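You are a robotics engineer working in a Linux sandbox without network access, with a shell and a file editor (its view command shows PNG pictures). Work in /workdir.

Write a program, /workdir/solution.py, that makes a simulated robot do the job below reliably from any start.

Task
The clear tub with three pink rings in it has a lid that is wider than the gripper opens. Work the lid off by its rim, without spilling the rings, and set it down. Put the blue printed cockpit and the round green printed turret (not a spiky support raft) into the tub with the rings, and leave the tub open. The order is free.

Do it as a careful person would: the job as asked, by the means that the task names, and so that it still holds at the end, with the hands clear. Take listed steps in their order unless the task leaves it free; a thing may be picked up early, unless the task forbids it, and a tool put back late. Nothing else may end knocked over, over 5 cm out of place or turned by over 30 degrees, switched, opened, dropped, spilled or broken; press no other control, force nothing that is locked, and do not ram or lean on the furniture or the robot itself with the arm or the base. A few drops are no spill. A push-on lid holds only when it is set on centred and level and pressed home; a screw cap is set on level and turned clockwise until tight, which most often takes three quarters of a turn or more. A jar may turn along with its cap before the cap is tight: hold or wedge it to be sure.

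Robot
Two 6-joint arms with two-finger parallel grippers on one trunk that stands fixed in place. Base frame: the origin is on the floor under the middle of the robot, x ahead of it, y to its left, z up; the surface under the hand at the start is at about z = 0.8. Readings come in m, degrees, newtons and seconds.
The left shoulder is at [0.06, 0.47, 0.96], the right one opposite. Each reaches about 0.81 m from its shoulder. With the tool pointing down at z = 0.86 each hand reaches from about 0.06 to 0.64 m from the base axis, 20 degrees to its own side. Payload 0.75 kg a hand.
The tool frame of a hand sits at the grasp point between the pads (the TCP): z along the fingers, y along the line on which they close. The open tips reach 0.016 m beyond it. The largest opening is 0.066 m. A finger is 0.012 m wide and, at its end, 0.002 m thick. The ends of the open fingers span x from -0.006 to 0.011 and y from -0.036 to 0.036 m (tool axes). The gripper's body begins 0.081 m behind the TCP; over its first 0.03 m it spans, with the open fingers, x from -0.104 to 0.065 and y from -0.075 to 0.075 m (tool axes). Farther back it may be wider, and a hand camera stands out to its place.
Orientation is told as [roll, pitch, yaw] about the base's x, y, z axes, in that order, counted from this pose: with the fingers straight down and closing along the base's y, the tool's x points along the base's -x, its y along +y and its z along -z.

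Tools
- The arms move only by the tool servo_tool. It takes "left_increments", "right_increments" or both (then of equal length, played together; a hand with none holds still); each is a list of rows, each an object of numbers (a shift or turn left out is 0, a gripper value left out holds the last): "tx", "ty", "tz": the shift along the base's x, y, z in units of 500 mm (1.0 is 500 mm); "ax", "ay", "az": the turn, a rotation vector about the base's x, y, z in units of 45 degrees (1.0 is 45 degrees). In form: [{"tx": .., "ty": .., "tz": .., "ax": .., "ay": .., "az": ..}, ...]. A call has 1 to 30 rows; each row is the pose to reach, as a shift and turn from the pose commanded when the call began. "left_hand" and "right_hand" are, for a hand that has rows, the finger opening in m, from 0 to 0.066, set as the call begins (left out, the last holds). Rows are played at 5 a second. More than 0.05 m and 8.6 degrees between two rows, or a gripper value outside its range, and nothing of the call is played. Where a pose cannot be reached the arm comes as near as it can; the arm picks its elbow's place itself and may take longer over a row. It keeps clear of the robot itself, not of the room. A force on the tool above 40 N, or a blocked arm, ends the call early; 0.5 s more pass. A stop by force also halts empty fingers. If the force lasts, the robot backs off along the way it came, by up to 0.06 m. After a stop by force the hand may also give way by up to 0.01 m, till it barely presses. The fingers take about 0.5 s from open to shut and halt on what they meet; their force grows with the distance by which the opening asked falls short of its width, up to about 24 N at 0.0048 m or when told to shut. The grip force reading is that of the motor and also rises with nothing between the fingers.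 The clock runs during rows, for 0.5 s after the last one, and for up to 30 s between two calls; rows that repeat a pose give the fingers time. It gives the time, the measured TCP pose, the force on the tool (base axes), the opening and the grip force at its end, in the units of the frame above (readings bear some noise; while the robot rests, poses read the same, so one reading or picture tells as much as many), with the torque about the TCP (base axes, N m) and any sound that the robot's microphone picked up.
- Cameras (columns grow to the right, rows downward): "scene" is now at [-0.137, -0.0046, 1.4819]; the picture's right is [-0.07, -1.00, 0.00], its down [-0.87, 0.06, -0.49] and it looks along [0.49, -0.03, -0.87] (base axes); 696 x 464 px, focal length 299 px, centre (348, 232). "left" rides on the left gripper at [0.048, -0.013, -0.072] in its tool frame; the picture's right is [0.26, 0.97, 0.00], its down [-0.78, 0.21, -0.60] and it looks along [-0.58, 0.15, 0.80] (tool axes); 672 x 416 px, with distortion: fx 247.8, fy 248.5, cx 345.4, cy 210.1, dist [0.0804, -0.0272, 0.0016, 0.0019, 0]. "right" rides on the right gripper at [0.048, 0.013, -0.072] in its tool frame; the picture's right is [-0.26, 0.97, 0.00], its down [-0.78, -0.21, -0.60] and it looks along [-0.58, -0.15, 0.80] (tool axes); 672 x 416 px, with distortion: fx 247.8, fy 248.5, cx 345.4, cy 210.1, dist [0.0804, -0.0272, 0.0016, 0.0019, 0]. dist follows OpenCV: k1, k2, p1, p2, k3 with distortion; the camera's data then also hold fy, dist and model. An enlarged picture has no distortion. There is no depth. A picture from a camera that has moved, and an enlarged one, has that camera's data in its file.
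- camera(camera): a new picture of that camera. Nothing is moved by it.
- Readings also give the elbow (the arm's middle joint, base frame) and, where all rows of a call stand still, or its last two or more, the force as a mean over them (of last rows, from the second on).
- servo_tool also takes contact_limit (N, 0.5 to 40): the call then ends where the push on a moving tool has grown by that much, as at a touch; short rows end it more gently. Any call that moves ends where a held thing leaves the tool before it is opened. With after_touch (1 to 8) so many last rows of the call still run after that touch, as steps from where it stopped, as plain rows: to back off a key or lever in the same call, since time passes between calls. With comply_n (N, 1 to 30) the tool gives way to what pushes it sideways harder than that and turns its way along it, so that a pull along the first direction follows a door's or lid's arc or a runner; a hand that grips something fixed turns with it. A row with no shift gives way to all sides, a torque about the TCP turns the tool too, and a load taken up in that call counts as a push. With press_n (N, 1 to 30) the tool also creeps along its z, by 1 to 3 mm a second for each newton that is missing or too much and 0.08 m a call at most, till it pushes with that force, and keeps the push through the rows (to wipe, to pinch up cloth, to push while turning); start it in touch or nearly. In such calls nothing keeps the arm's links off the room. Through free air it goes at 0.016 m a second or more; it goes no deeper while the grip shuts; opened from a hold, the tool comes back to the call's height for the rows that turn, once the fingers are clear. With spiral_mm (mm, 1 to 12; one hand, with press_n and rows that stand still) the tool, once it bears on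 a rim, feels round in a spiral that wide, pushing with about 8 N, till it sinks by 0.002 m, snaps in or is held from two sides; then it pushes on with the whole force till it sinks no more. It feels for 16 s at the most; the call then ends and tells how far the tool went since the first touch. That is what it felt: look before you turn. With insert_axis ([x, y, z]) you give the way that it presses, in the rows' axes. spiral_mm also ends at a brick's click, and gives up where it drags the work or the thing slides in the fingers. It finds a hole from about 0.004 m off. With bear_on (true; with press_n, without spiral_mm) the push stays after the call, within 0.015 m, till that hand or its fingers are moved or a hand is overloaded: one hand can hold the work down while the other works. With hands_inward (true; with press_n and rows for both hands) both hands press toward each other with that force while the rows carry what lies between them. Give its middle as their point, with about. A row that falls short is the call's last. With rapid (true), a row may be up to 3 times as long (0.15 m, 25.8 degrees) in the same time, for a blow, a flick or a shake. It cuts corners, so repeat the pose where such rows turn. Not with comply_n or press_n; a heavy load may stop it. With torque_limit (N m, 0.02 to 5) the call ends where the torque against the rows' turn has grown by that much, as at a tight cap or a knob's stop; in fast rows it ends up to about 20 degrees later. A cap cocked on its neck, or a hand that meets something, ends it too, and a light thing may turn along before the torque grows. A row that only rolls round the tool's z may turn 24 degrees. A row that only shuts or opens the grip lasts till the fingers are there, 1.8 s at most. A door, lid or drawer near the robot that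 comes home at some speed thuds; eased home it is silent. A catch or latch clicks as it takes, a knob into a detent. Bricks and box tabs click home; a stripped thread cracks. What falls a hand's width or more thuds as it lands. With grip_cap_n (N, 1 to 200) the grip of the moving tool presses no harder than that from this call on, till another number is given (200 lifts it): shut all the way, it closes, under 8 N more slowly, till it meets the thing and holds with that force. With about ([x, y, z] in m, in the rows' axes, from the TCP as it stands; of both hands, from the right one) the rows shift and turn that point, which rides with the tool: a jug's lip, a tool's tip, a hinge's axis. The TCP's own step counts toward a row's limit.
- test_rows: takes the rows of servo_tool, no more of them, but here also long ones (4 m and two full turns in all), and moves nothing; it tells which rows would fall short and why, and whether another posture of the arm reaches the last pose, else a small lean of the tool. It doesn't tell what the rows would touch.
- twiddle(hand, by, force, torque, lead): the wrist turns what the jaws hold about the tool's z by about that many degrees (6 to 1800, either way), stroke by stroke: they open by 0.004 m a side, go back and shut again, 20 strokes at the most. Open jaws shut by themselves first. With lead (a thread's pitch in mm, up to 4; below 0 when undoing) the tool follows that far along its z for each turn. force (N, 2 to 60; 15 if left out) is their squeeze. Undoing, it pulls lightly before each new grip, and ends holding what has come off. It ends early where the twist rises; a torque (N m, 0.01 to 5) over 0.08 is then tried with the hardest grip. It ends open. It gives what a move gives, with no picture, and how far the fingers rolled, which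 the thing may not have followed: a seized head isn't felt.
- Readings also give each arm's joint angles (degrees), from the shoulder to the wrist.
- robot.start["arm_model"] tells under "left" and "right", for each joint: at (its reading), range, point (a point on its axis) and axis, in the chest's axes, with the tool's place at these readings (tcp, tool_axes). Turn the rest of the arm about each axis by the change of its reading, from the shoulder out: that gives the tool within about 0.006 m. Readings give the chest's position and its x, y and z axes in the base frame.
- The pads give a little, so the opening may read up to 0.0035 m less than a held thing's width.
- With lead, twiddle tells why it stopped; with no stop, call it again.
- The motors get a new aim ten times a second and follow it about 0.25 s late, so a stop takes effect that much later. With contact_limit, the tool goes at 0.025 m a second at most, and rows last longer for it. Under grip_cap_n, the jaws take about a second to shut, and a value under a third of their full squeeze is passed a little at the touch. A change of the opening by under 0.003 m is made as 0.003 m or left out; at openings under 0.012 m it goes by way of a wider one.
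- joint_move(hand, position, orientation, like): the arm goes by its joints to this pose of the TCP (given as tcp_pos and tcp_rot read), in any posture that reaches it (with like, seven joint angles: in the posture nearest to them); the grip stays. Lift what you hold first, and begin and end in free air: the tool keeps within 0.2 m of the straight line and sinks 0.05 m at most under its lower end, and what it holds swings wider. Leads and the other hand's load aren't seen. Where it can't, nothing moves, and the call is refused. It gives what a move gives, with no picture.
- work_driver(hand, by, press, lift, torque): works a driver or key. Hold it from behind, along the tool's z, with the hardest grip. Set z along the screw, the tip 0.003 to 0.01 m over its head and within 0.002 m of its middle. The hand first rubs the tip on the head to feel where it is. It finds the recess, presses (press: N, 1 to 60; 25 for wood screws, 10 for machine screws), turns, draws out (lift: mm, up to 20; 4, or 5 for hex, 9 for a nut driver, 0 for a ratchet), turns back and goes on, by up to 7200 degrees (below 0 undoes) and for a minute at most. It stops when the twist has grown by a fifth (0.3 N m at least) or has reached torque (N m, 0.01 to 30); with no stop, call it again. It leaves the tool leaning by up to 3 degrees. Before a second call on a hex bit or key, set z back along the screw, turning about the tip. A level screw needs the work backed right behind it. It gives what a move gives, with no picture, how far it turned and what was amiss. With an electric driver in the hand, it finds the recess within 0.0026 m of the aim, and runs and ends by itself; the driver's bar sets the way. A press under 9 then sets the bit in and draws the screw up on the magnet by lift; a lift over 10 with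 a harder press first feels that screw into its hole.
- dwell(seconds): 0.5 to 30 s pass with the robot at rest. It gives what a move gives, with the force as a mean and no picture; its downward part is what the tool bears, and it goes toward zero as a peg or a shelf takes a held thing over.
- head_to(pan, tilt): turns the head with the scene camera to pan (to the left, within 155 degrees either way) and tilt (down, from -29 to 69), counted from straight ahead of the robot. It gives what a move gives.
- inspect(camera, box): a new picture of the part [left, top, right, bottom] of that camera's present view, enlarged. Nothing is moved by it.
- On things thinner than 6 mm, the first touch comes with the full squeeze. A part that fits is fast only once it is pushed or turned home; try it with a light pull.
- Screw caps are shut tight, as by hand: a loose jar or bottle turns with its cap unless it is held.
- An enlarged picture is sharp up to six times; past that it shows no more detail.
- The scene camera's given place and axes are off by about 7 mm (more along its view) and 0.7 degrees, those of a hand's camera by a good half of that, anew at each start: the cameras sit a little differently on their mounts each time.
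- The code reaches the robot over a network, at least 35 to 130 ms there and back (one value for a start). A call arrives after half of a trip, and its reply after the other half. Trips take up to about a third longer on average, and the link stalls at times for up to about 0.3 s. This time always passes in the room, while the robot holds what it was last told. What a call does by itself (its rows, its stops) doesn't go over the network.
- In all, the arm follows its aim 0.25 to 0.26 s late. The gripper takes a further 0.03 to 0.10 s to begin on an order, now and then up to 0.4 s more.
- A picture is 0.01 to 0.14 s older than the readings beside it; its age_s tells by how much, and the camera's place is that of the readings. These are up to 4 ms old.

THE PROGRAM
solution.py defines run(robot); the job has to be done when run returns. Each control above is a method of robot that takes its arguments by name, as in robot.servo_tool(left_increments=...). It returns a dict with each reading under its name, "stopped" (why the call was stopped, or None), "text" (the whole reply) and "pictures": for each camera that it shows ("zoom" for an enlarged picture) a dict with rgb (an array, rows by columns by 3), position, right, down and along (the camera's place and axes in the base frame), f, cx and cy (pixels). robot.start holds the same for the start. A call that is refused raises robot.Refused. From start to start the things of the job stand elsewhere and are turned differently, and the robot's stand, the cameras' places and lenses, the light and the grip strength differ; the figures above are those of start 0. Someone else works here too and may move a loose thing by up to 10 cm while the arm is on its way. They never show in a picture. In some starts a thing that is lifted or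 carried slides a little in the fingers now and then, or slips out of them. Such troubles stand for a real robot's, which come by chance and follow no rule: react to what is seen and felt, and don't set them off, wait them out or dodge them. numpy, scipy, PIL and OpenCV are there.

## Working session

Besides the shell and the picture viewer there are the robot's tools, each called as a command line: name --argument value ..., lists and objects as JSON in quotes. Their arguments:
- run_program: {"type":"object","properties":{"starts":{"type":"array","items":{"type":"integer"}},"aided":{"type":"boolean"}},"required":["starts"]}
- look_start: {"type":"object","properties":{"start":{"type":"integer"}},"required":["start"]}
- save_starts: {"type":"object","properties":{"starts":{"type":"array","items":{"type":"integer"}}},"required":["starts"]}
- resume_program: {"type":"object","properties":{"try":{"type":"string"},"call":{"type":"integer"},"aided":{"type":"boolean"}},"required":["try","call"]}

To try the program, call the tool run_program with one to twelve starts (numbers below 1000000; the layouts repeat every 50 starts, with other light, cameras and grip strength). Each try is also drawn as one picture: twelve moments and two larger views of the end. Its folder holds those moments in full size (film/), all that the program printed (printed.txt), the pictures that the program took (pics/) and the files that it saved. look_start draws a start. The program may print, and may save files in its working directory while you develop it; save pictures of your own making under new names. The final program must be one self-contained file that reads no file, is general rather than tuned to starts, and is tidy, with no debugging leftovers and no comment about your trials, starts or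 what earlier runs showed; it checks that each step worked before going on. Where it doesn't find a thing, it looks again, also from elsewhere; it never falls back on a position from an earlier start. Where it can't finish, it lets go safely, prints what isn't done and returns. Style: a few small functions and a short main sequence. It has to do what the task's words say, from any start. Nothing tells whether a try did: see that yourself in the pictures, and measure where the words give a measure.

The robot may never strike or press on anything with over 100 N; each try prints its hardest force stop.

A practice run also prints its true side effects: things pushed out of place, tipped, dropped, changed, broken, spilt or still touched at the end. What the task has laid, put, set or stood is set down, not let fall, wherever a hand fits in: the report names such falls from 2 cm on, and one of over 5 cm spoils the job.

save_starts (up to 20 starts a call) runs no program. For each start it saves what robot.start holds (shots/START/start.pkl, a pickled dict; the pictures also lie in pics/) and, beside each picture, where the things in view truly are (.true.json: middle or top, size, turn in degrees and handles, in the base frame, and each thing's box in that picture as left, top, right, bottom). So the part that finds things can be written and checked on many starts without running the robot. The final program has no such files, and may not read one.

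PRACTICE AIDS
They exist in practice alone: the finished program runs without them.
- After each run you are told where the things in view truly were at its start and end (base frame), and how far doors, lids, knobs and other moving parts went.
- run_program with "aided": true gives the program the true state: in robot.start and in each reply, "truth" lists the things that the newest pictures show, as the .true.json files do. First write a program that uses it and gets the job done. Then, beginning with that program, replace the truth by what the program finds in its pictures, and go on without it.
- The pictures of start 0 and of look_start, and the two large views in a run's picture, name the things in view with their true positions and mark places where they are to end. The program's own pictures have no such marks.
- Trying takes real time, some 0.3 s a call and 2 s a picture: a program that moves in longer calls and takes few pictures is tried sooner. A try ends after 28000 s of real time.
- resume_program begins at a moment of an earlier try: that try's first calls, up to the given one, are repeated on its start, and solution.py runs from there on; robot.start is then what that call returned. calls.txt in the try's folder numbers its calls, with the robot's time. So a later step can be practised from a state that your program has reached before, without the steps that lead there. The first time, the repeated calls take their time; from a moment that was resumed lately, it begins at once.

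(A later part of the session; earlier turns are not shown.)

```bash
cd /workdir && wc -l main.py && sed -n 1,460p main.py
```

```text
932 main.py
"""Work the lid off the clear tub, set it down, and put the cockpit and the turret in."""
import itertools
import math
import re
from collections import namedtuple

import cv2
import numpy as np
from scipy.spatial.transform import Rotation

TABLE = 0.8
PIXEL = 0.001                       # metres per pixel of a plan view
UP = np.array([0.0, 0.0, 1.0])
TOOL_DOWN = np.diag([-1.0, 1.0, -1.0])
TIP = 0.016                         # the fingertips reach this far beyond the TCP
CORNER = 0.008                      # and this far toward the hand's camera
OPEN = 0.066
CLAMP = 16                          # newtons on the tub's wall while the lid is pried
SAG = 0.002                         # the fingertips hang about this much lower than they read
WRIST = 0.2                         # from the TCP to the wrist's centre
REACH, CHEST = 0.585, 0.265         # the wrist keeps within this of the shoulder, and this far ahead

# Half sizes in the tub's axes: x across it, away from the robot, and y along it, to the left.
LID, TUB = np.array([0.085, 0.1025]), np.array([0.077, 0.0945])
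WALL = 0.091                        # the end walls, half-way up
RIM, LID_TOP = TABLE + 0.072, TABLE + 0.075
ALOFT = RIM + 0.07, -4              # the height of the lid's near edge on its way, and the fingers' dip
# The bright lines of each: half sizes, corner radius and depth below the top.
LID_LINES = [(0.0835, 0.101, 0.018, 0), (0.0587, 0.0765, 0.006, 0)]
TUB_LINES = [(0.0795, 0.097, 0.016, 0.003), (0.064, 0.082, 0.008, 0.073)]

# Seen from any side: hue, area of the outline and least radius of a disc within it, and the height of its middle.
Part = namedtuple("Part", "name hue area core waist width round")
PARTS = [Part("blue cockpit", 221, (0.0006, 0.0026), 0.012, 0.01, 0.032, False),
         Part("green turret", 156, (0.0004, 0.0018), 0.0135, 0.006, 0.038, True)]
PINK = 351

Seen = namedtuple("Seen", "pos yaw score")
Tub = namedtuple("Tub", "pos yaw score covered")
Grasp = namedtuple("Grasp", "score arm part seen rot")


class Unfinished(Exception):
    """The job cannot be carried on."""


# ---------------------------------------------------------------- geometry

def turn(axis, degrees):
    return Rotation.from_rotvec(np.radians(degrees) * np.asarray(axis, float)).as_matrix()


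def bearing(vector):
    return math.degrees(math.atan2(vector[1], vector[0]))


def wrap(degrees, period=360):
    return (degrees + period / 2) % period - period / 2


def on_tub(tub, x, y, z):
    """The base-frame point at x, y in the tub's axes and at height z."""
    return np.append(tub.pos[:2], z) + turn(UP, tub.yaw) @ [x, y, 0]


def rounded_box(x, y, radius):
    """Points along the outline of a box with the given half sizes."""
    angles = np.radians(np.arange(5, 360, 10))
    rays = np.column_stack([np.cos(angles), np.sin(angles)])
    return np.sign(rays) * [x - radius, y - radius] + radius * rays


# ---------------------------------------------------------------- arms

class Arm:
    def __init__(self, robot, side, sounds):
        self.robot, self.side, self.sounds = robot, side, sounds
        self.sign = 1 if side == "left" else -1
        self.shoulder = np.array([0.06, 0.47 * self.sign, 0.96])
        self.off, self.twist = np.zeros(3), 0.0     # where the level hand is seen and felt, less where it reads
        self.read(robot.start)
        self.mount = camera_error(robot.start["pictures"][side], self)

    def read(self, reply):
        self.pos = np.array(reply[self.side + "_tcp_pos"])
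        self.rot = Rotation.from_euler("xyz", reply[self.side + "_tcp_rot"], degrees=True).as_matrix() @ TOOL_DOWN
        self.force = np.array(reply[self.side + "_contact_force"])
        self.width = reply[self.side + "_grip_width"]
        self.holding = self.width > 0.005 and reply[self.side + "_grasp_force"] > 3

    def shift(self, by=(0, 0, 0), swing=(0, 0, 0), step=0.035, swing_step=7.5, hold=0, grip=None, **options):
        """One straight move, by a shift in metres and a rotation vector in degrees."""
        count = np.clip(math.ceil(max(np.linalg.norm(by) / step, np.linalg.norm(swing) / swing_step)), 1, 30 - hold)
        whole = np.append(np.divide(by, 0.5), np.divide(swing, 45))
        rows = [dict(zip(("tx", "ty", "tz", "ax", "ay", "az"), (whole * min(i + 1, count) / count).tolist()))
                for i in range(count + hold)]
        if grip is not None:
            options[self.side + "_hand"] = float(grip)
        reply = self.robot.servo_tool(**{self.side + "_increments": rows}, **options)
        self.read(reply)
        self.sounds += re.findall(r"pop|snap", " ".join(re.findall(r"heard:.*", reply["text"])))
        log(self, reply)  #DEV
        return reply

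    def go(self, pos, rot=None, within=None, **options):
        """Move to a pose; with `within`, aim again until the soft joints have come that close."""
        rot = self.rot if rot is None else rot
        for _ in range(1 if within is None else 5):
            swing = Rotation.from_matrix(rot @ self.rot.T).as_rotvec(degrees=True)
            stopped = self.shift(pos - self.pos, swing, **options)["stopped"]
            if stopped or within is None or np.linalg.norm(pos - self.pos) < within:
                return not stopped
        return np.linalg.norm(pos - self.pos) < 0.012

    def stride(self, pos, rot, length=0.012):
        """Move in short strides, aiming anew at each, so that the soft joints keep to the line."""
        for aim in np.linspace(self.pos, pos, 1 + math.ceil(np.linalg.norm(pos - self.pos) / length))[1:]:
            self.go(aim, rot)

    def touch(self, direction, rows=10, force=4):
        """Creep along a direction until the hand bears lightly on something."""
        self.shift(hold=rows, press_n=force, insert_axis=np.asarray(direction, float).tolist())

    def shut(self):
        """Close the fingers, again if a stop halts them. True if they hold something."""
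        for _ in range(3):
            if not self.shift(grip=0.0, hold=2)["stopped"]:
                break
        return self.holding

    def tip(self, finger=0):
        """The end of one finger (-1 or 1 along the tool's y), or the middle between both."""
        return self.pos + self.rot @ [0, finger * self.width / 2, TIP]

    def rise(self, height):
        """Lift the fingertips to a height over the bench, drawing the hand in where the arm is stretched."""
        inward = -turn(UP, bearing(self.pos - self.shoulder))[:, 0] * max(0.04 - self.slack(self.pos, self.rot), 0)
        if self.tip()[2] < TABLE + height:
            self.go(self.pos + inward + (TABLE + height - self.tip()[2]) * UP, within=0.012, step=0.02)

    def park(self):
        """Rise, then wait to the side, where the hand hides nothing on the bench."""
        place = np.array([0.28, 0.45 * self.sign, 1.06])
        if np.linalg.norm(self.pos - place) > 0.04:
            self.rise(0.16)
            self.go(place, TOOL_DOWN, grip=OPEN)

    def roll(self, pos, rot):
        """How far the hand is turned about its fingers from the arm's own plane."""
        return self.sign * wrap(bearing(-rot[:, 0]) - bearing(pos - self.shoulder))

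    def slack(self, pos, rot):
        """How much farther the arm could stretch from a pose."""
        return REACH - np.linalg.norm((pos - WRIST * rot[:, 2] - self.shoulder)[:2])

    def reaches(self, pos, rot):
        wrist = pos - WRIST * rot[:, 2]
        return 0 < self.slack(pos, rot) < 0.29 and wrist[0] > CHEST and -100 < self.roll(wrist, rot) < 145

    def lean(self, pos, degrees, aside=0):
        """The turn that leans the fingers away from the shoulder, or some degrees aside from that way."""
        return turn(turn(UP, bearing(pos - self.shoulder) + aside)[:, 1], -degrees)

    def spot(self, part, near, within):
        """The part in a new picture of the hand's camera, which judges sizes less surely than the head's."""
        picture = self.robot.camera(camera=self.side)["pictures"][self.side]
        picture = dict(picture, position=picture["position"] + self.rot @ self.mount)
        return spot_part(picture, part._replace(core=0.0105), near, within)


# ---------------------------------------------------------------- pictures

def project(picture, points):
    rays = np.asarray(points, float) - picture["position"]
    depth = np.maximum(rays @ picture["along"], 1e-3)
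    a, b = rays @ picture["right"] / depth, rays @ picture["down"] / depth
    if picture.get("dist") is not None:
        k1, k2, p1, p2, k3 = picture["dist"]
        r2 = np.minimum(a * a + b * b, 3.0)
        radial = 1 + r2 * (k1 + r2 * (k2 + r2 * k3))
        a, b = (a * radial + 2 * p1 * a * b + p2 * (r2 + 2 * a * a),
                b * radial + p1 * (r2 + 2 * b * b) + 2 * p2 * a * b)
    return picture["cx"] + picture["f"] * a, picture["cy"] + picture.get("fy", picture["f"]) * b


def reframed(picture, origin, axes):
    """The picture with its camera given in another frame."""
    turned = {name: picture[name] @ axes for name in ("right", "down", "along")}
    return dict(picture, position=(picture["position"] - origin) @ axes, **turned)


def disc(radius):
    size = 2 * round(radius / PIXEL) + 1
    return cv2.getStructuringElement(cv2.MORPH_ELLIPSE, (size, size))


class Plan:
    """A picture redrawn from straight above, true to scale at the height of `centre`.

    Rows run along the base's x and columns along its y. The bench is made white.
    """

    def __init__(self, picture, centre, half):
        self.centre, self.eye = np.asarray(centre), np.asarray(picture["position"])
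        self.origin = self.centre[:2] - half
        shape = np.round(2 * np.ones(2) * half / PIXEL).astype(int)
        self.xy = self.origin + PIXEL * np.dstack(np.indices(shape))
        columns, rows = project(picture, np.dstack([self.xy, np.full(shape, centre[2])]))
        rgb = np.asarray(picture["rgb"], np.float32)
        grey = rgb.mean(2)
        low, high = np.percentile(grey, [55, 92])
        rgb = cv2.GaussianBlur(rgb / np.median(rgb[(grey >= low) & (grey <= high)], axis=0), (0, 0), 0.7)
        self.rgb = cv2.remap(rgb, columns.astype(np.float32), rows.astype(np.float32), cv2.INTER_LINEAR)
        self.hue, self.saturation, self.value = cv2.split(cv2.cvtColor(self.rgb, cv2.COLOR_RGB2HSV))

    def cells(self, points):
        cells = np.round((np.asarray(points)[..., :2] - self.origin) / PIXEL).astype(int)
        return np.clip(cells, 0, np.array(self.value.shape) - 1)

    def coloured(self, hue, spread=16, saturation=(0.22, 0.72)):
        return ((np.abs(wrap(self.hue - hue)) < spread) & (self.value > 0.1)
                & (self.saturation > saturation[0]) & (self.saturation < saturation[1]))

    def blobs(self, mask, core=0.0):
        """The points of each patch of the mask, holes filled, less what is thinner than a disc of radius `core`."""
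        solid = np.zeros(mask.shape, np.uint8)
        mask = cv2.morphologyEx(mask.astype(np.uint8), cv2.MORPH_CLOSE, disc(0.001))
        cv2.drawContours(solid, cv2.findContours(mask, cv2.RETR_EXTERNAL, cv2.CHAIN_APPROX_SIMPLE)[0], -1, 1, -1)
        count, labels = cv2.connectedComponents(cv2.morphologyEx(solid, cv2.MORPH_OPEN, disc(core)))
        return [self.xy[labels == i] for i in range(1, count)]


def fit_lines(plan, lines, yaws):
    """Where the bright lines of a clear box lie best. The score is the share of them that shows."""
    ridges = cv2.morphologyEx(plan.rgb.min(2), cv2.MORPH_TOPHAT, np.ones((9, 9), np.uint8))
    ridges = np.clip((ridges - np.median(ridges)) / 0.06, 0, 1).astype(np.float32)
    eye, middle = plan.eye - plan.centre, 160

    def fit(yaw, scale):
        stencil = np.zeros((2 * middle + 1,) * 2, np.float32)
        for *size, depth in lines:
            outline = scale * rounded_box(*size) @ turn(UP, yaw)[:2, :2].T
            outline += (eye[:2] - outline) * depth / (eye[2] + depth)
            cv2.polylines(stencil, [np.round(outline[:, ::-1] / PIXEL + middle).astype(np.int32)], True, 1.0)
        stencil /= stencil.sum()
        stencil = cv2.GaussianBlur(stencil, (0, 0), 1.2) - cv2.GaussianBlur(stencil, (0, 0), 7)
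        scores = cv2.filter2D(ridges, -1, stencil, borderType=cv2.BORDER_CONSTANT)
        return scores.max(), yaw, scale, np.unravel_index(scores.argmax(), scores.shape)

    _, yaw, scale, _ = max(fit(yaw, scale) for yaw in yaws for scale in (0.97, 1, 1.03))
    score, yaw, _, cell = max(fit(yaw + more, scale + wider)
                              for more in np.arange(-2, 2.1, 0.5) for wider in (-0.015, 0, 0.015))
    return Seen(np.append(plan.xy[cell], plan.centre[2]), yaw, score)


def spot_part(picture, part, near, within):
    """The bulkiest outline of the part's colour and size within some metres of a point."""
    near, eye = np.append(near[:2], near[2] + part.waist), np.asarray(picture["position"])
    facing = Rotation.align_vectors([eye - near], [UP])[0].as_matrix()
    plan, found = Plan(reframed(picture, near, facing), np.zeros(3), within + 0.04), []
    for points in plan.blobs(plan.coloured(part.hue), 0.006):
        mask = np.zeros(plan.value.shape, np.uint8)
        mask[tuple(plan.cells(points).T)] = 1
        radius = PIXEL * cv2.distanceTransform(np.pad(mask, 1), cv2.DIST_L2, 5).max()
        body = max(plan.blobs(mask, 0.8 * radius), key=len) @ facing[:, :2].T
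        ray = near + body.mean(0) - eye
        scale, slant = (near - eye)[2] / ray[2], ray[:2] / ray[2]
        pos = eye + scale * ray - part.waist * UP
        away = np.linalg.norm((pos - near)[:2])
        print("      blob", part.name[:4], (pos - near)[:2].round(3), round(len(body) * scale ** 2), round(float(radius * scale), 4))  #DEV
        area = len(body) * (scale * PIXEL) ** 2
        if part.area[0] < area < part.area[1] and scale * radius > part.core and away < within:
            spread = np.cov((body[:, :2] - body[:, 2:] * slant).T) - np.outer(slant, slant) * 0.0065 ** 2
            found.append(Seen(pos, bearing(np.linalg.eigh(spread)[1][:, 1]), scale * radius - 0.1 * away))
    return max(found, key=lambda seen: seen.score, default=None)


def spot_fingertips(plan, ahead, across, width):
    """The foremost corners of two dark fingers that stand `width` apart, in the order of `across`."""
    dark = (plan.value < 0.45) & (plan.saturation < 0.35) & (plan.value > 0)
    points, tips = np.vstack([np.empty((0, 2))] + [b for b in plan.blobs(dark) if len(b) > 80]), []
    while len(points) and len(tips) < 2:
        foremost = points[(points @ ahead).argmax()]
        near = np.abs((points - foremost) @ across) < 0.6 * width
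        tips.append(points[near & ((foremost - points) @ ahead < 0.0015)].mean(0))
        points = points[~near]
    print("   tips", tips)  #DEV
    if len(tips) == 2 and abs(np.linalg.norm(tips[1] - tips[0]) - width) < 0.014:
        return sorted(tips, key=lambda tip: tip @ across)
    return None


def camera_error(picture, arm):
    """Where a hand's camera sits less where it is said to, in the tool's axes, judged by its own fingertips."""
    plan = Plan(reframed(picture, arm.tip(), arm.rot), np.zeros(3), np.array([0.024, 0.055]))
    tips = spot_fingertips(plan, [1, 0], [0, 1], arm.width + 0.005)
    if tips is None or abs(tips[1][0] - tips[0][0]) > 0.003:
        return np.zeros(3)
    return np.append([CORNER, 0] - np.mean(tips, 0), 0)


class Eyes:
    """The head camera."""

    def __init__(self, robot):
        self.robot = robot
        self.off = np.zeros(3)                      # where it sees things, less where the hands find them
        self.look(0)

    def picture(self, reply, name):
        picture = reply["pictures"][name]
        return dict(picture, position=picture["position"] - self.off)

    def look(self, pan=None):
        if pan is not None:
            self.robot.head_to(pan=pan, tilt=53)
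        self.view = self.picture(self.robot.camera(camera="scene"), "scene")

    def bench(self):
        return Plan(self.view, [0.42, 0, TABLE + 0.012], np.array([0.32, 0.72]))

    def zoom(self, centre, half):
        """An enlarged picture of what lies within `half` metres of a point."""
        corners = np.asarray(centre) + half * np.array([[1, 1, 0], [1, -1, 0], [-1, 1, 0], [-1, -1, 0]])
        columns, rows = project(self.view, corners)
        height, width = self.view["rgb"].shape[:2]
        size = np.clip(max(np.ptp(columns) / width, np.ptp(rows) / height), 1 / 6, 1) * np.array([width, height])
        middle = np.array([columns.min() + columns.max(), rows.min() + rows.max()]) / 2
        corner = np.clip(middle - size / 2, 0, [width, height] - size)
        box = [int(v) for v in (*corner, *(corner + size))]
        reply = self.robot.inspect(camera="scene", box=box)
        truth(reply)  #DEV
        return self.picture(reply, "zoom")

    def search(self, find, what):
        """Run a finder on a fresh picture, turning the head to other sides until it succeeds."""
        for pan in (None, 20, -20, 0):
            self.look(pan)
            found = find(self)
            if found is not None:
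                return found
        raise Unfinished(f"I cannot see the {what}")


# ---------------------------------------------------------------- finding things

def fit_tub(picture, near, covered):
    plan = Plan(picture, np.append(near[:2], RIM + 0.002), 0.2)
    return Tub(*fit_lines(plan, LID_LINES if covered else TUB_LINES, np.arange(-44, 45, 4)), covered)


def find_rings(eyes):
    bench = eyes.bench()
    pink = bench.coloured(PINK, 10, (0.18, 0.66)) & (bench.value > 0.5)
    density = cv2.blur(pink.astype(np.float32), (121, 121))
    return bench.xy[np.unravel_index(cv2.GaussianBlur(density, (0, 0), 20).argmax(), density.shape)]


def find_tub(eyes):
    """The outline that goes round the pink rings: the lid's, or that of the open tub."""
    rings = find_rings(eyes)
    picture = eyes.zoom(np.append(rings, RIM), 0.17)
    lid, bare = fit_tub(picture, rings, True), fit_tub(picture, rings, False)
    print("   tub", lid, bare)  #DEV
    askew = abs(lid.pos[1] - bare.pos[1]) > 0.03
    fits = [lid, bare] if lid.score > (0.2 if askew else min(bare.score + 0.04, 0.31)) else [bare]
    return next((tub for tub in fits if tub.score > 0.16 and np.linalg.norm(tub.pos[:2] - rings) < 0.1), None)


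def survey(eyes, left, right):
    """Take both hands out of the way and find the tub."""
    left.park()
    right.park()
    return eyes.search(find_tub, "tub")


def find_part(eyes, part):
    """Take a close look at each patch of the part's colour; the bulkiest that passes is the part."""
    bench = eyes.bench()
    places = [np.append(b.mean(0), TABLE) for b in bench.blobs(bench.coloured(part.hue), 0.006)
              if len(b) * PIXEL ** 2 < 3 * part.area[1]]
    found = [spot_part(eyes.zoom(place, 0.07), part, place, 0.04) for place in places]
    print("   part", part.name, found)  #DEV
    return max(filter(None, found), key=lambda seen: seen.score, default=None)


def in_tub(eyes, tub):
    """The parts that lie in the open tub, each with its place."""
    floor = np.append(tub.pos[:2], TABLE + 0.018)
    plan = Plan(eyes.zoom(floor, 0.14), floor, 0.14)
    inside = (np.abs((plan.xy - floor[:2]) @ turn(UP, tub.yaw)[:2, :2]) < TUB).all(2)
    patches = {part: plan.xy[plan.coloured(part.hue, saturation=(0.15, 0.72)) & inside] for part in PARTS}
    print("   in tub", [len(p) for p in patches.values()])  #DEV
    return {part: points.mean(0) for part, points in patches.items() if len(points) * PIXEL ** 2 > 0.0004}


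class Clutter:
    """What stands on the bench, as distance maps for low things, for the tub and for tall things."""

    def __init__(self, eyes, tub):
        self.plan = plan = eyes.bench()
        self.things = (plan.saturation > 0.25) | (plan.value < 0.55)
        self.tub = (np.abs((plan.xy - tub.pos[:2]) @ turn(UP, tub.yaw)[:2, :2]) < TUB + 0.003).all(2)

    def distance(self, mask):
        """The signed distance from the mask, in metres."""
        mask = mask.astype(np.uint8)
        return PIXEL * (cv2.distanceTransform(1 - mask, cv2.DIST_L2, 5) - cv2.distanceTransform(mask, cv2.DIST_L2, 5))

    def others(self, part, pos):
        """The things other than the part that lies at pos."""
        own = self.plan.coloured(part.hue) & (np.linalg.norm(self.plan.xy - pos[:2], axis=2) < 0.038)
        return self.things & (cv2.dilate(own.astype(np.uint8), disc(0.008)) == 0)

    def layers(self, part, pos):
        """Distance maps with their heights. Whatever is bulky and stands behind the part counts as tall."""
        low = self.others(part, pos)
        joined = cv2.morphologyEx(low.astype(np.uint8), cv2.MORPH_CLOSE, disc(0.005))
        tall = cv2.dilate(cv2.erode(joined, np.ones((81, 81), np.uint8)), np.ones((57, 57), np.uint8))
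        tall &= self.plan.xy[..., 0] > pos[0]
        return [(self.distance(low), 0.032), (self.distance(self.tub), 0.075), (self.distance(tall), 0.15)]

    def clearance(self, layers, points):
        """The least gap between the points and the things. Coming very near the tub counts threefold."""
        rows, columns = self.plan.cells(points).T
        low, tub, tall = (np.maximum(away[rows, columns], points[:, 2] - TABLE - top).min() for away, top in layers)
        return min(low, tall, tub, 3 * tub - 0.01)


# ---------------------------------------------------------------- the lid

def side_pose(tub, arm, gap, toe=0, height=0.036, x=None):
    """The pose of an open hand that points at its end wall from `gap` away, jaws level, their middle at x.

    The left hand faces the wall with both fingertips; the right one leads with its far fingertip by `toe` degrees.
    """
    dip, middle = (38, 0.017) if arm.side == "left" else (30, -0.016)
    rot = turn(UP, tub.yaw - 90 * arm.sign + toe - arm.twist) @ turn([0, 1, 0], dip - 90) @ TOOL_DOWN
    back = gap + OPEN / 2 * math.sin(math.radians(toe))
    tips = on_tub(tub, middle if x is None else x, arm.sign * (WALL + back), TABLE + height)
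    return tips - arm.off - TIP * rot[:, 2], rot


def calibrate(pictures, tub, arm):
    """Compare the readings of a hand that rests on the lid with where its fingertips are. False if they don't show."""
    middle = on_tub(tub, 0, arm.sign * 0.07, LID_TOP + 0.01)
    before, plan = (Plan(picture, middle, np.array([0.09, 0.05])) for picture in pictures)
    plan.value[cv2.erode(before.value, disc(0.005)) < 0.7] = 1      # what was dark already is no finger
    tips = spot_fingertips(plan, np.cross(arm.rot[:, 1], UP)[:2], arm.rot[:2, 1], arm.width)
    if tips is None:
        return False
    corner = 0.006 * arm.rot[:, 0]
    height = np.clip(LID_TOP - (arm.tip() + corner)[2], -0.028, 0.018)
    arm.off = np.append(np.mean(tips, 0) - (arm.tip() - corner)[:2], height)
    arm.twist = wrap(bearing(tips[1] - tips[0]) - bearing(arm.rot[:, 1]))
    print("   CAL", arm.side, arm.off.round(4), round(arm.twist, 1), round(np.linalg.norm(tips[1] - tips[0]) - arm.width, 4))  #DEV
    return True


def refit(eyes, tub):
```

```bash
cd /workdir && sed -n 461,930p main.py
```

```text
    return fit_tub(eyes.zoom(tub.pos, 0.17), tub.pos, True)


def stays(eyes, tub, within=0.008):
    now = refit(eyes, tub)
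    print("   now", now)  #DEV
    return now.score > 0.2 and np.linalg.norm(now.pos - tub.pos) < within


def feel_lid(eyes, left, right, tub):
    """Rest both hands on the lid to learn how far off their readings are. False if that fails or the tub has moved."""
    for arm, opening in ((left, 0.056), (right, OPEN)):
        arm.go(*side_pose(tub, arm, 0.02, height=0.17, x=0.01), grip=opening)
        arm.go(*side_pose(tub, arm, 0.0, height=0.135, x=0.01))
    if not stays(eyes, tub):
        return False
    for arm in (left, right):
        arm.stride(*side_pose(tub, arm, -0.02, height=0.105, x=0.01), 0.02)
        arm.touch(-UP, 14)
    pictures = eyes.view, eyes.zoom(tub.pos, 0.15)
    return stays(eyes, tub, 0.015) and calibrate(pictures, tub, left) and calibrate(pictures, tub, right)


def flank(arm, tub):
    """Take a hand from the top of the lid down beside the end wall."""
    arm.shift(0.035 * UP)
    for gap, height in ((0.075, 0.11), (0.075, 0.06)):
        arm.go(*side_pose(tub, arm, gap, height=height))


def lid_loose(arm):
    """The lid pops as it comes loose, and snaps if it takes again."""
    return arm.sounds[-1:] == ["pop"]


def squeeze(right, tub, swing=(0, 0, 0), sink=0):
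    """Keep the right hand's far fingertip pressed on the wall while the hand turns about it and bears down."""
    along = turn(UP, tub.yaw)[:, 1]
    right.shift(along * np.clip(0.0006 * (CLAMP + 2 + right.force @ along), -0.003, 0.004) - sink * UP, swing,
                swing_step=2, about=(right.tip(-1) - right.pos).tolist())
    return -right.force @ along


def clamp(eyes, right, tub, toe):
    """Push the tub against the left fingertips with one of the right ones. Returns the tub as it then stands."""
    right.stride(*side_pose(tub, right, 0.028, toe))
    right.stride(*side_pose(tub, right, 0.012, toe))
    right.touch(turn(UP, tub.yaw)[:, 1], 12)
    for _ in range(10):
        if lid_loose(right) or squeeze(right, tub) > CLAMP:
            break
    return refit(eyes, tub)


def pry(right, tub, toe):
    """Roll the right hand about its far fingertip, which holds the wall down, so that the near one lifts the rim.

    After an early pop the lid has hardly left its seat and would take again, so it is lifted by one more stroke.
    """
    squeeze(right, tub, Rotation.from_matrix(side_pose(tub, right, 0, toe)[1] @ right.rot.T).as_rotvec(degrees=True))
    level = right.tip(-1)[2] - 0.001
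    for _ in range(15):
        loose = lid_loose(right)
        sink = -0.002 if loose else np.clip(right.tip(-1)[2] - level, 0, 0.004)
        squeeze(right, tub, 3.5 * turn(UP, tub.yaw)[:, 1], sink)
        peek(right, tub)  #DEV
        print("   A", (right.tip(-1) + right.off).round(4), "B", (right.tip(1) + right.off).round(4))  #DEV
        height = (right.tip(1) + right.off)[2] - RIM
        if height > 0.012 or lid_loose(right) and (loose or height > -0.012):
            return


def back_off(arm, tub):
    arm.shift(arm.sign * 0.045 * turn(UP, tub.yaw)[:, 1], step=0.012)


def loosen(eyes, right, tub):
    """Pry at the lid's right end until it stays loose, at another angle where nothing was heard. Returns the tub."""
    toes = itertools.cycle((4.5, 7.5, 1.5))
    toe = next(toes)
    for _ in range(4):
        heard = len(right.sounds)
        right.go(*side_pose(tub, right, 0.05, toe))
        tub = clamp(eyes, right, tub, toe)
        pry(right, tub, toe)
        print("   popped", lid_loose(right), "toe", toe, "A", (right.tip(-1) + right.off).round(4), "B", (right.tip(1) + right.off).round(4))  #DEV
        right.shift(swing=-8 * turn(UP, tub.yaw)[:, 1], about=(right.tip(-1) - right.pos).tolist())
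        back_off(right, tub)
        if lid_loose(right):
            break
        if len(right.sounds) == heard:
            toe = next(toes)
    return refit(eyes, tub)


def pinch_pose(right, tub, x, y, z, dip):
    """The right hand's pose, jaws upright, with a rim at x, y, z deep between its fingers."""
    rot = turn(UP, tub.yaw - right.twist) @ turn([1, 0, 0], 90 - dip) @ TOOL_DOWN
    return on_tub(tub, x, y, z) - right.off - 0.008 * rot[:, 2], rot


def reach_rim(right, tub):
    """Slide the open jaws over the lid's rim."""
    along = turn(UP, tub.yaw)[:, 1]
    pos, rot = pinch_pose(right, tub, 0, -LID[1] - 0.022, RIM + 0.002, 20)
    right.go(pos - 0.025 * along + 0.01 * UP, rot, grip=0.046)
    right.stride(pos, rot)
    right.stride(pos + 0.03 * along, rot, 0.01)


def move_lid(right, tub, poses):
    """Take the rim through some poses. False if the lid is lost on the way."""
    for pose in poses:
        right.go(*pinch_pose(right, tub, *pose), step=0.015, swing_step=3)
        peek(right, tub)  #DEV
        if right.width < 0.005:
            return False
    return True


def look_for_rings(eyes):
    eyes.look()
    return np.append(find_rings(eyes), 0)


def lift_lid(eyes, right, tub):
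    """Pinch the rim, hinge the lid up, ease the grip so the tub cannot hang on, and lift. True if it came alone."""
    rings = look_for_rings(eyes)
    if not (right.shut() and lid_loose(right)):
        return False
    right.go(right.pos + 0.032 * UP, step=0.01)
    right.shift(grip=0.018, hold=1)
    if not (right.shut() and move_lid(right, tub, [(0, -WALL, RIM + 0.06, 10), (0, -WALL, *ALOFT)])):
        return False
    print("   rings", (look_for_rings(eyes) - rings).round(3)[:2])  #DEV
    if np.linalg.norm(look_for_rings(eyes) - rings) < 0.03:
        return True
    right.sounds.clear()                            # the tub came along, so the lid is fast after all
    move_lid(right, tub, [(0, -WALL, RIM + 0.04, 10), (0, -WALL, RIM, 20)])
    return False


def clear_tub(eyes, right, tub, end):
    """Carry the lid sideways off the tub in strides, watching the rings. Returns the tub as it then stands.

    A lid that droops in the fingers hooks on and drags the tub. Resting it on the rim levels it again.
    """
    rings = look_for_rings(eyes)
    for y in np.linspace(-WALL, end, 11)[1:]:
        if not move_lid(right, tub, [(0, y, *ALOFT)]):
            break
        if np.linalg.norm(look_for_rings(eyes) - rings) > 0.008:
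            move_lid(right, tub, [(0, y + 0.015, *ALOFT), (0, y + 0.015, RIM + 0.025, 12), (0, y + 0.015, *ALOFT)])
            dragged = look_for_rings(eyes) - rings
            print("   DRAGGED", dragged.round(3)[:2])  #DEV
            tub, rings = tub._replace(pos=tub.pos + dragged), rings + dragged
    return tub


def set_lid_down(eyes, right, tub, place):
    """Lay the lid at a place in the tub's axes: its far edge first, then the near one on the lower finger."""
    x, y = place[0], place[1] - LID[1] + 0.008
    tub = clear_tub(eyes, right, tub, y)
    descent = [(x, y, *ALOFT), (x, y + 0.004, TABLE + 0.08, 15), (x, y, TABLE + 0.055, 24)]
    if right.holding and move_lid(right, tub, descent):
        right.shift(grip=0.02, hold=1)
        move_lid(right, tub, [(x, y, TABLE + 0.035, 32), (x, y, TABLE + 0.02, 38)])


def lid_place(clutter, tub):
    """The nearest bare stretch of bench to the right of the tub, in the tub's axes."""
    away = clutter.distance(clutter.things)
    grid = np.array(list(itertools.product(np.linspace(-1, 1, 15), repeat=2))) * LID

    def merit(place):
        points = tub.pos[:2] + (grid + place) @ turn(UP, tub.yaw)[:2, :2].T
        return min(away[tuple(clutter.plan.cells(points).T)].min(), 0.03) - 0.05 * np.linalg.norm(place)

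    return max(itertools.product(np.arange(-0.12, 0.121, 0.01), np.arange(-0.245, -0.3, -0.01)), key=merit)


def pry_lid(eyes, left, right, tub):
    """The left hand backs the tub while the right one pries the rim up and gets its jaws over it.

    Returns the tub as it then stands, or None if the hands could not be set to it.
    """
    if not feel_lid(eyes, left, right, tub):
        return None
    flank(left, tub)
    flank(right, tub)
    if not stays(eyes, tub, 0.025):
        return None
    tub = refit(eyes, tub)
    left.stride(*side_pose(tub, left, 0.025))
    left.stride(*side_pose(tub, left, -0.003))
    tub = loosen(eyes, right, tub)
    if lid_loose(right):
        reach_rim(right, tub)
        right.touch(turn(UP, tub.yaw)[:, 1], 8, 6)
    back_off(left, tub)
    left.park()
    return tub


def take_lid_off(eyes, left, right, tub):
    """One go at the lid. If it lies loose on the tub already, it is taken by sight."""
    place = lid_place(Clutter(eyes, tub), tub)
    print("   lid place", place)  #DEV
    if lid_loose(right):
        right.go(*pinch_pose(right, tub, 0, -0.16, RIM + 0.1, 20))
        reach_rim(right, tub)
    else:
        tub = pry_lid(eyes, left, right, tub)
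    if tub is not None and lid_loose(right):
        if lift_lid(eyes, right, tub):
            set_lid_down(eyes, right, tub, place)
        right.shift(0.012 * UP - 0.04 * turn(UP, tub.yaw)[:, 1], step=0.008, grip=0.026)


def lid_on_bench(eyes, tub):
    near = on_tub(tub, 0, -0.26, TABLE + 0.011)
    lid = fit_lines(Plan(eyes.zoom(near, 0.22), near, 0.24), LID_LINES, np.arange(-90, 90, 4))
    print("   LID", lid.score, (lid.pos - near).round(3), lid.yaw)  #DEV
    return lid.score > 0.26


def open_tub(eyes, left, right):
    """Work at the lid until the tub is seen open. True if the lid is then seen lying flat beside it."""
    for _ in range(8):
        tub = survey(eyes, left, right)
        if lid_loose(right) and not tub.covered:
            return lid_on_bench(eyes, tub)
        take_lid_off(eyes, left, right, tub)
    raise Unfinished("the lid is still on the tub")


# ---------------------------------------------------------------- the parts

def hand_points(opening):
    """Points on the outside of the open hand and on its camera's line of sight, in the tool's axes."""
    fingers = [(x * (0.007 + 0.42 * min(back, 0.065)), y * (opening / 2 + 0.003 + 0.39 * min(back, 0.065)), TIP - back)
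               for back in np.arange(0, 0.09, 0.01) for x in (-1, 0, 1) for y in (-1, 1)]
    body = [(-0.104, 0.045, -0.08), (-0.07, 0.06, -0.08), (-0.03, 0.075, -0.08), (0, 0.075, -0.08),
            (0.03, 0.075, -0.08), (0.048, 0.055, -0.08), (0.065, 0.035, -0.08), (0.06, 0.025, -0.06),
            (0.04, 0.01, -0.05), (0.03, 0.01, -0.025)]
    return np.vstack([fingers] + [np.multiply(body, [1, y, 1]) for y in np.linspace(-1, 1, 5)])


def opening(part):
    return part.width + 0.022


def astride(part, pos, rot):
    """Where the TCP is when the open fingers stand on the bench astride a part, a little past it if they lean."""
    rise = opening(part) / 2 * abs(rot[2, 1]) + max(-CORNER * rot[2, 0], 0.004 * rot[2, 0])
    return np.append(pos[:2] + rot[:2] @ [-0.005, 0, 0.008], TABLE + rise) - TIP * rot[:, 2]


def grasps(clutter, arm, part, seen):
    """The attitudes in which a hand reaches a part, scored by the room round it and by how upright it is."""
    layers, body = clutter.layers(part, seen.pos), hand_points(opening(part))
    swept = np.vstack([body - [0, 0, back] for back in (0, 0.02, 0.045)])
    outward = bearing(seen.pos - arm.shoulder)
    yaws = ([(outward + more, 0) for more in range(0, 360, 15)] if part.round
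            else [(seen.yaw + flip + skew, skew) for flip in (0, 180) for skew in (0, -20, 20)])
    leans = [(0, 0)] + list(itertools.product(range(4, 53, 4), range(0, 360, 45)))
    for (yaw, skew), (lean, aside) in itertools.product(yaws, leans):
        rot = arm.lean(seen.pos, lean, aside) @ turn(UP, yaw) @ TOOL_DOWN
        pos = astride(part, seen.pos, rot)
        if abs(rot[2, 1]) < 0.42 and arm.reaches(pos, rot):
            points = pos + swept @ rot.T
            room = min(clutter.clearance(layers, points), points[swept[:, 2] < -0.04, 2].min() - TABLE - 0.012, 0.02)
            cost = (0.0005 * lean + 0.002 * max(lean - 44, 0) + 0.0004 * abs(skew) + 0.035 * abs(rot[2, 1])
                    + 0.00001 * abs(arm.roll(pos, rot)) + 0.3 * max(0.03 - arm.slack(pos, rot), 0))
            yield Grasp(room - cost, arm, part, seen, rot)


def tries(history, grasp):
    return [old for old in history if old.arm is grasp.arm and old.part is grasp.part]


def best_grasp(clutter, arms, found, history):
    """The best grasp of all. The left hand, which cannot reach into the tub, and what was tried before count less."""
    def merit(grasp):
        tried = tries(history, grasp)
        failed = [old for old in tried if np.linalg.norm(old.seen.pos - grasp.seen.pos) < 0.03]
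        alike = sum(np.trace(old.rot.T @ grasp.rot) > 2.8 for old in failed)
        detour = 0.012 + 0.02 * len(tried) - 0.016 * len(failed) if grasp.arm.side == "left" else 0
        return grasp.score - 0.005 * alike - detour

    options = [grasp for part, seen in found.items() for arm in arms for grasp in grasps(clutter, arm, part, seen)]
    if not options:
        raise Unfinished("I cannot reach the " + " or the ".join(part.name for part in found))
    return max(options, key=merit)


def home_in(eyes, grasp):
    """Close in on the part by the hand's camera. Returns the pose that straddles it, or None if it has been moved."""
    arm, part, seen, rot = grasp[1:]
    pos = astride(part, seen.pos, rot)
    arm.go(pos - 0.08 * rot[:, 2] + 0.07 * UP, rot, grip=opening(part))
    arm.go(pos - 0.08 * rot[:, 2], rot, within=0.01)
    now = spot_part(eyes.zoom(seen.pos, 0.13), part, seen.pos, 0.11)
    print("   head", None if now is None else (now.pos - seen.pos).round(3)[:2])  #DEV
    if now is not None and np.linalg.norm(now.pos - seen.pos) > 0.02:
        return None
    for within in (0.05, 0.025):
        before, seen = seen, arm.spot(part, np.append(seen.pos[:2], TABLE + SAG), within)
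        print("   hand sees", seen, None if seen is None else (seen.pos - before.pos).round(4))  #DEV
        if seen is None:
            return None
        if not part.round:
            rot = turn(UP, wrap(seen.yaw - before.yaw, 180)) @ rot
        rot = arm.lean(seen.pos, np.clip(-350 * arm.slack(astride(part, seen.pos, rot), rot), 0, 6)) @ rot
        pos = astride(part, seen.pos, rot)
        arm.go(pos + SAG * UP - 0.045 * rot[:, 2], rot, within=0.004)
    return pos, rot


def pick(arm, part, pos, rot):
    """Feel for the bench and correct by sight. True when the part is held.

    Leaning fingers slide ahead as they bear on the bench, so they are aimed short.
    """
    ahead = np.append(rot[:2, 2], 0)
    aim = pos + SAG * UP - 0.02 * ahead
    free = arm.go(aim + 0.015 * UP, rot, step=0.01) and arm.go(aim + 0.008 * UP, rot)
    for tolerance in (0.005, 0.005, 0.007, 0.01):
        if not free:
            break
        arm.touch(-UP, 10)
        felt = arm.pos[2] - pos[2]
        print("   touch", arm.side, (arm.pos - pos).round(4), round(felt, 4))  #DEV
        seen = arm.spot(part, np.append(arm.tip()[:2], TABLE + felt), 0.04)
        miss = ((pos if seen is None else astride(part, seen.pos, arm.rot)) - arm.pos) * [1, 1, 0]
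        print("   miss", None if seen is None else round(miss @ np.cross(rot[:, 1], UP), 4), round(miss @ rot[:, 1], 4))  #DEV
        if felt < 0.016 and np.linalg.norm(miss) < tolerance:
            arm.shift(0.007 * UP)
            held = arm.shut()  #DEV
            print("   width", arm.width); peek(arm, 0)  #DEV
            return held and abs(arm.width - part.width) < 0.022  #DEV
            return arm.shut() and abs(arm.width - part.width) < 0.022
        free = felt < 0.016 and arm.go(arm.pos + miss + 0.008 * (UP - ahead), rot, within=0.004, step=0.008)
    return False


def upright(arm, place, yaw):
    """Fingers straight down, at the yaw or its opposite, whichever turns the wrist less."""
    return min((turn(UP, yaw + flip) @ TOOL_DOWN for flip in (0, 180)),
               key=lambda rot: abs(arm.roll(place, rot) - arm.roll(arm.pos, arm.rot) / 2))


def carry(arm, place, rot, heights):
    """Take the held part over a place, at one height of the fingertips after another. False if it is lost."""
    for height in heights:
        arm.go(np.append(place[:2], TABLE + height) - TIP * rot[:, 2], rot, 0.005, step=0.02, swing_step=6)
        if arm.width < 0.015:
            return False
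    return True


def let_go(arm):
    """Lower the held part until it bears, open the fingers and rise."""
    for _ in range(3):
        arm.touch(-UP, 12)
        if arm.tip()[2] < TABLE + 0.025:
            break
    print("   put", arm.side, round(arm.tip()[2] - TABLE, 4))  #DEV
    peek(arm, 0)  #DEV
    arm.shift(0.005 * UP, grip=min(arm.width + 0.014, OPEN), hold=2)
    arm.shift(0.1 * UP, step=0.02)


def relay_place(clutter, arms, grasp):
    """A bare place, well away from the bench's edge, that both hands reach."""
    plan = clutter.plan
    others = clutter.distance(clutter.others(grasp.part, grasp.seen.pos))
    room = np.minimum(others + 0.01, clutter.distance(clutter.tub))
    left, right = (np.linalg.norm(plan.xy - arm.shoulder[:2], axis=2) for arm in arms)
    strain = 0.7 * np.maximum(right - REACH + 0.03, 0) + 5 * np.maximum(left - REACH + 0.03, 0) + 0.05 * right
    merit = np.minimum(room, 0.075) - 3 * np.maximum(0.045 - others, 0) - strain - (plan.xy[..., 0] < 0.28)
    return np.append(plan.xy[np.unravel_index(merit.argmax(), merit.shape)], TABLE)


def relay(clutter, arms, grasp, firm):
    """Set the held part down where the right hand can take it well. Only a firm hold will do to cross the tub's rim."""
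    arm, place = grasp.arm, relay_place(clutter, arms, grasp)
    way = clutter.plan.cells(np.linspace(grasp.seen.pos, place, 20))
    clear = clutter.distance(clutter.tub)[tuple(way.T)].min() > 0.05
    print("   relay", place.round(3)[:2], clear, firm)  #DEV
    if clear or firm:
        place, height = place + arm.tip() - grasp.seen.pos, 0.05 if clear else 0.1
        arm.rise(height)
        carry(arm, place, turn(UP, -65) @ TOOL_DOWN, (height, 0.022))
    if arm.holding:
        let_go(arm)


def tub_place(tub, taken):
    """A free place on the tub's floor behind the rings, in the tub's axes."""
    return max([(0.024, y, 0) for y in (-0.027, 0.027)],
               key=lambda place: min((np.linalg.norm(on_tub(tub, *place)[:2] - xy) for xy in taken), default=0))


def put_in(eyes, right, tub, place, off):
    """Carry the held part over the rim, look where the tub stands by now, and set the part down in it."""
    def carry_to(tub, heights):
        aim, rot = on_tub(tub, *place) + off, upright(right, tub.pos, tub.yaw)
        return carry(right, aim, right.lean(aim, np.clip(350 * (0.02 - right.slack(aim, rot)), 0, 20)) @ rot, heights)

    right.rise(0.1)
    if carry_to(tub, (0.1,)):
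        eyes.look()
        print("   over tub", round(float((find_tub(eyes) or tub).score), 2), ((find_tub(eyes) or tub).pos - tub.pos).round(3)[:2])  #DEV
        if carry_to(find_tub(eyes) or tub, (0.1, 0.05, 0.024)):
            let_go(right)


def load_tub(eyes, left, right):
    """Move one part a round: into the tub with the right hand, or within its reach with the left."""
    history = []
    while True:
        tub = survey(eyes, left, right)
        loaded = in_tub(eyes, tub)
        missing = [part for part in PARTS if part not in loaded]
        if not missing:
            return
        if len(history) == 12:
            raise Unfinished("I cannot get in the " + " or the ".join(part.name for part in missing))
        found = {part: eyes.search(lambda e: find_part(e, part), part.name) for part in missing}
        clutter = Clutter(eyes, tub)
        grasp = best_grasp(clutter, (left, right), found, history)
        arm, part, tolerance = grasp.arm, grasp.part, 0.006 + 0.003 * len(tries(history, grasp))
        history.append(grasp)
        print("   GRASP", grasp.arm.side, grasp.part.name, round(grasp.score, 4), grasp.seen.pos.round(3)[:2], round(np.degrees(np.arccos(min(1, -grasp.rot[2, 2])))), round(bearing(-grasp.rot[:, 0])), "tilt%d" % np.degrees(np.arcsin(grasp.rot[2, 1])))  #DEV
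        pose = home_in(eyes, grasp)
        if pose is None or not pick(arm, part, *pose):
            arm.shift(grip=opening(part), hold=2)
            continue
        firm = abs(arm.width - part.width) < tolerance
        if firm and arm is right:
            put_in(eyes, right, tub, tub_place(tub, loaded.values()), right.tip() - grasp.seen.pos)
        else:
            relay(clutter, (left, right), grasp, firm)


def give_up(arms):
    """Set down whatever is held and take the hands clear."""
    for arm in arms:
        if arm.holding:
            arm.touch(-UP, 28)
            let_go(arm)
        arm.park()


def run(robot):
    sounds = []
    left, right = Arm(robot, "left", sounds), Arm(robot, "right", sounds)
    undone = ["taking the lid off and setting it down", "putting the cockpit and the turret into the tub"]
    try:
        eyes = Eyes(robot)
        if open_tub(eyes, left, right):
            undone.pop(0)
        eyes.off = left.off * [1, 1, 0]
        load_tub(eyes, left, right)
        undone.pop()
        if undone:
            raise Unfinished("the tub is open, but I do not see the lid lying flat on the bench")
        print("Done: the lid is off and set down, and the cockpit and the turret are in the tub.")
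    except (Unfinished, robot.Refused) as trouble:
```

```bash
cd /workdir && cat mk.sh clean.sh sum.sh pry.sh prytest.py ears.py dev.py; ls runs | tail -30
```

```text
cat /workdir/main.py /workdir/dev.py > /workdir/solution.py
grep -v '#DEV' /workdir/main.py > /workdir/solution.py
python - "$@" <<'PY'
import re,sys
for d in sys.argv[1:]:
    out=[d[4:]]
    for l in open(f'/workdir/runs/{d}/log.txt').read().split('\n'):
        t=re.sub(r'\s+',' ',l.strip()); t=re.sub(r'array\(|np.float\d+\(|Seen\(pos=','',t); t=re.sub(r'(\d\.\d{3})\d+',r'\1',t)
        if t.startswith(('#','TRUE','A ','lid place','tips','now','part ','tub ','blob','clamped','in tub','CAL','relay')) or not t or 'out of reach' in t: continue
        if t.startswith('hand sees'): t='sees '+(t[t.rindex('['):] if '[' in t else 'NONE'); t=re.sub(r' -?0\.\d* ?\]',']',t)
        if t.startswith('touch'): t='t='+t.split()[-1]
        if t.startswith('popped'): t=' '.join(t.split()[:4])
        if t.startswith(('rings','LID')): t=re.sub(r'\[[^\[]*\]\), yaw.*score=','s=',t)
        if t.startswith('>>'): t=t[:110] if 'heard' not in t else t.split('heard:')[1]
        t=t.replace('GRASP','\n G').replace('right','r').replace('left','l').replace('green turret','tur').replace('blue cockpit','coc').replace('width ','w=')
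        if t.startswith('Done'): t='DONE'
        out.append(t.replace('0.0','.0'))
    print(' '.join(out))
PY
python - "$@" <<'PY'
import re,sys
for d in sys.argv[1:]:
    out=[d[9:]]; tilt=0; fz=None
    for l in open(f'/workdir/runs/{d}/log.txt').read().split('\n'):
        t=l.strip()
        m=re.search(r"'int tub', \[([^\]]*)\], ([-\d.]+), (\d+)",t)
        if m: tilt=int(m[3]); pos=m[1]
        m=re.search(r"'tub lid', \[([^\]]*)\], ([-\d.]+), (\d+)",t)
        if m: lid=m[1].split(', ')[2][2:]+'t'+m[3]
        m=re.search(r'F \[([^\]]*)\]',t)
        if m: fz=m[1].split(',')[2].strip()
        if t.startswith('A '):
            v=[float(x) for x in re.findall(r'-?\d*\.\d*',t)]
            out.append('%d/%d:%d'%(round(v[2]*1000-800),round(v[5]*1000-800),tilt))
        if 'heard' in t: out.append(t.split('heard:')[1].strip())
        if t.startswith('popped'): out.append('F%s L%s |'%(fz,lid))
        if t.startswith(('Done','Not','DRAG')): out.append(t)
    print(' '.join(out),pos)
PY

def run(robot):
    sounds = []
    left, right = Arm(robot, "left", sounds), Arm(robot, "right", sounds)
    eyes = Eyes(robot)
    try: print("Done", open_tub(eyes, left, right), sounds)
    except Unfinished as e: print("Not done", e)

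_run = run
class Spy:
    def __init__(self, robot): self._r = robot
    def __getattr__(self, name):
        f = getattr(self._r, name)
        if name not in ("camera", "inspect", "head_to"): return f
        def g(**k):
            r = f(**k)
            if "heard" in r["text"]: print("   >> CAM", name, "heard: CAM", re.findall(r"heard:(.*)", r["text"]))
            
            return r
        return g
def run(robot):
    _run(Spy(robot))


DEV = {"last": {}}
def log(arm, r):
    s = arm.side
    ex = [l for l in r["text"].split("\n") if not l.startswith(("left_", "right_", "chest", "head", "time")) and "joints allow" not in l and "stops so far" not in l]
    print("#", s[0], r["time"], r[s + "_tcp_pos"], r[s + "_tcp_rot"], "F", r[s + "_contact_force"], "w", r[s + "_grip_width"], r[s + "_grasp_force"], "J", [round(j) for j in r[s + "_joint angles"]])
    for l in ex: print("   >>", r["time"], l[:230])
def truth(r):
    out = []
    for t in r.get("truth", []):
        if t["name"] in ("print tub", "print tub lid", "printed turret", "printed cockpit"):
            key = (t["name"], round(t["size"][0], 3)); val = (t["centre"], t["yaw"], t.get("tilt"))
            if DEV["last"].get(key) != val: out.append((t["name"][-7:], *val))
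            DEV["last"][key] = val
    if out: print("      TRUE", out)
def peek(arm, tub):
    if "truth" in arm.robot.start:
        r = arm.robot.camera(camera="scene"); truth(r)
import builtins
def print(*a):
    with open("log.txt", "a") as f: builtins.print(*a, file=f)
    if str(a[0]).startswith(("Done", "Not done")): builtins.print(*a)
044_start37
045_start33
045_start36
046_start168066
046_start22457
046_start23
046_start24
046_start27
046_start33
046_start36
047_start22457
048_start168066
048_start22457
048_start23
048_start257958
048_start27
048_start33
049_start257958
050_start22457
050_start257958
050_start33
050_start5003
050_start5011
050_start5018
050_start5021
050_start5026
050_start5031
050_start5033
050_start5036
050_start5039
```

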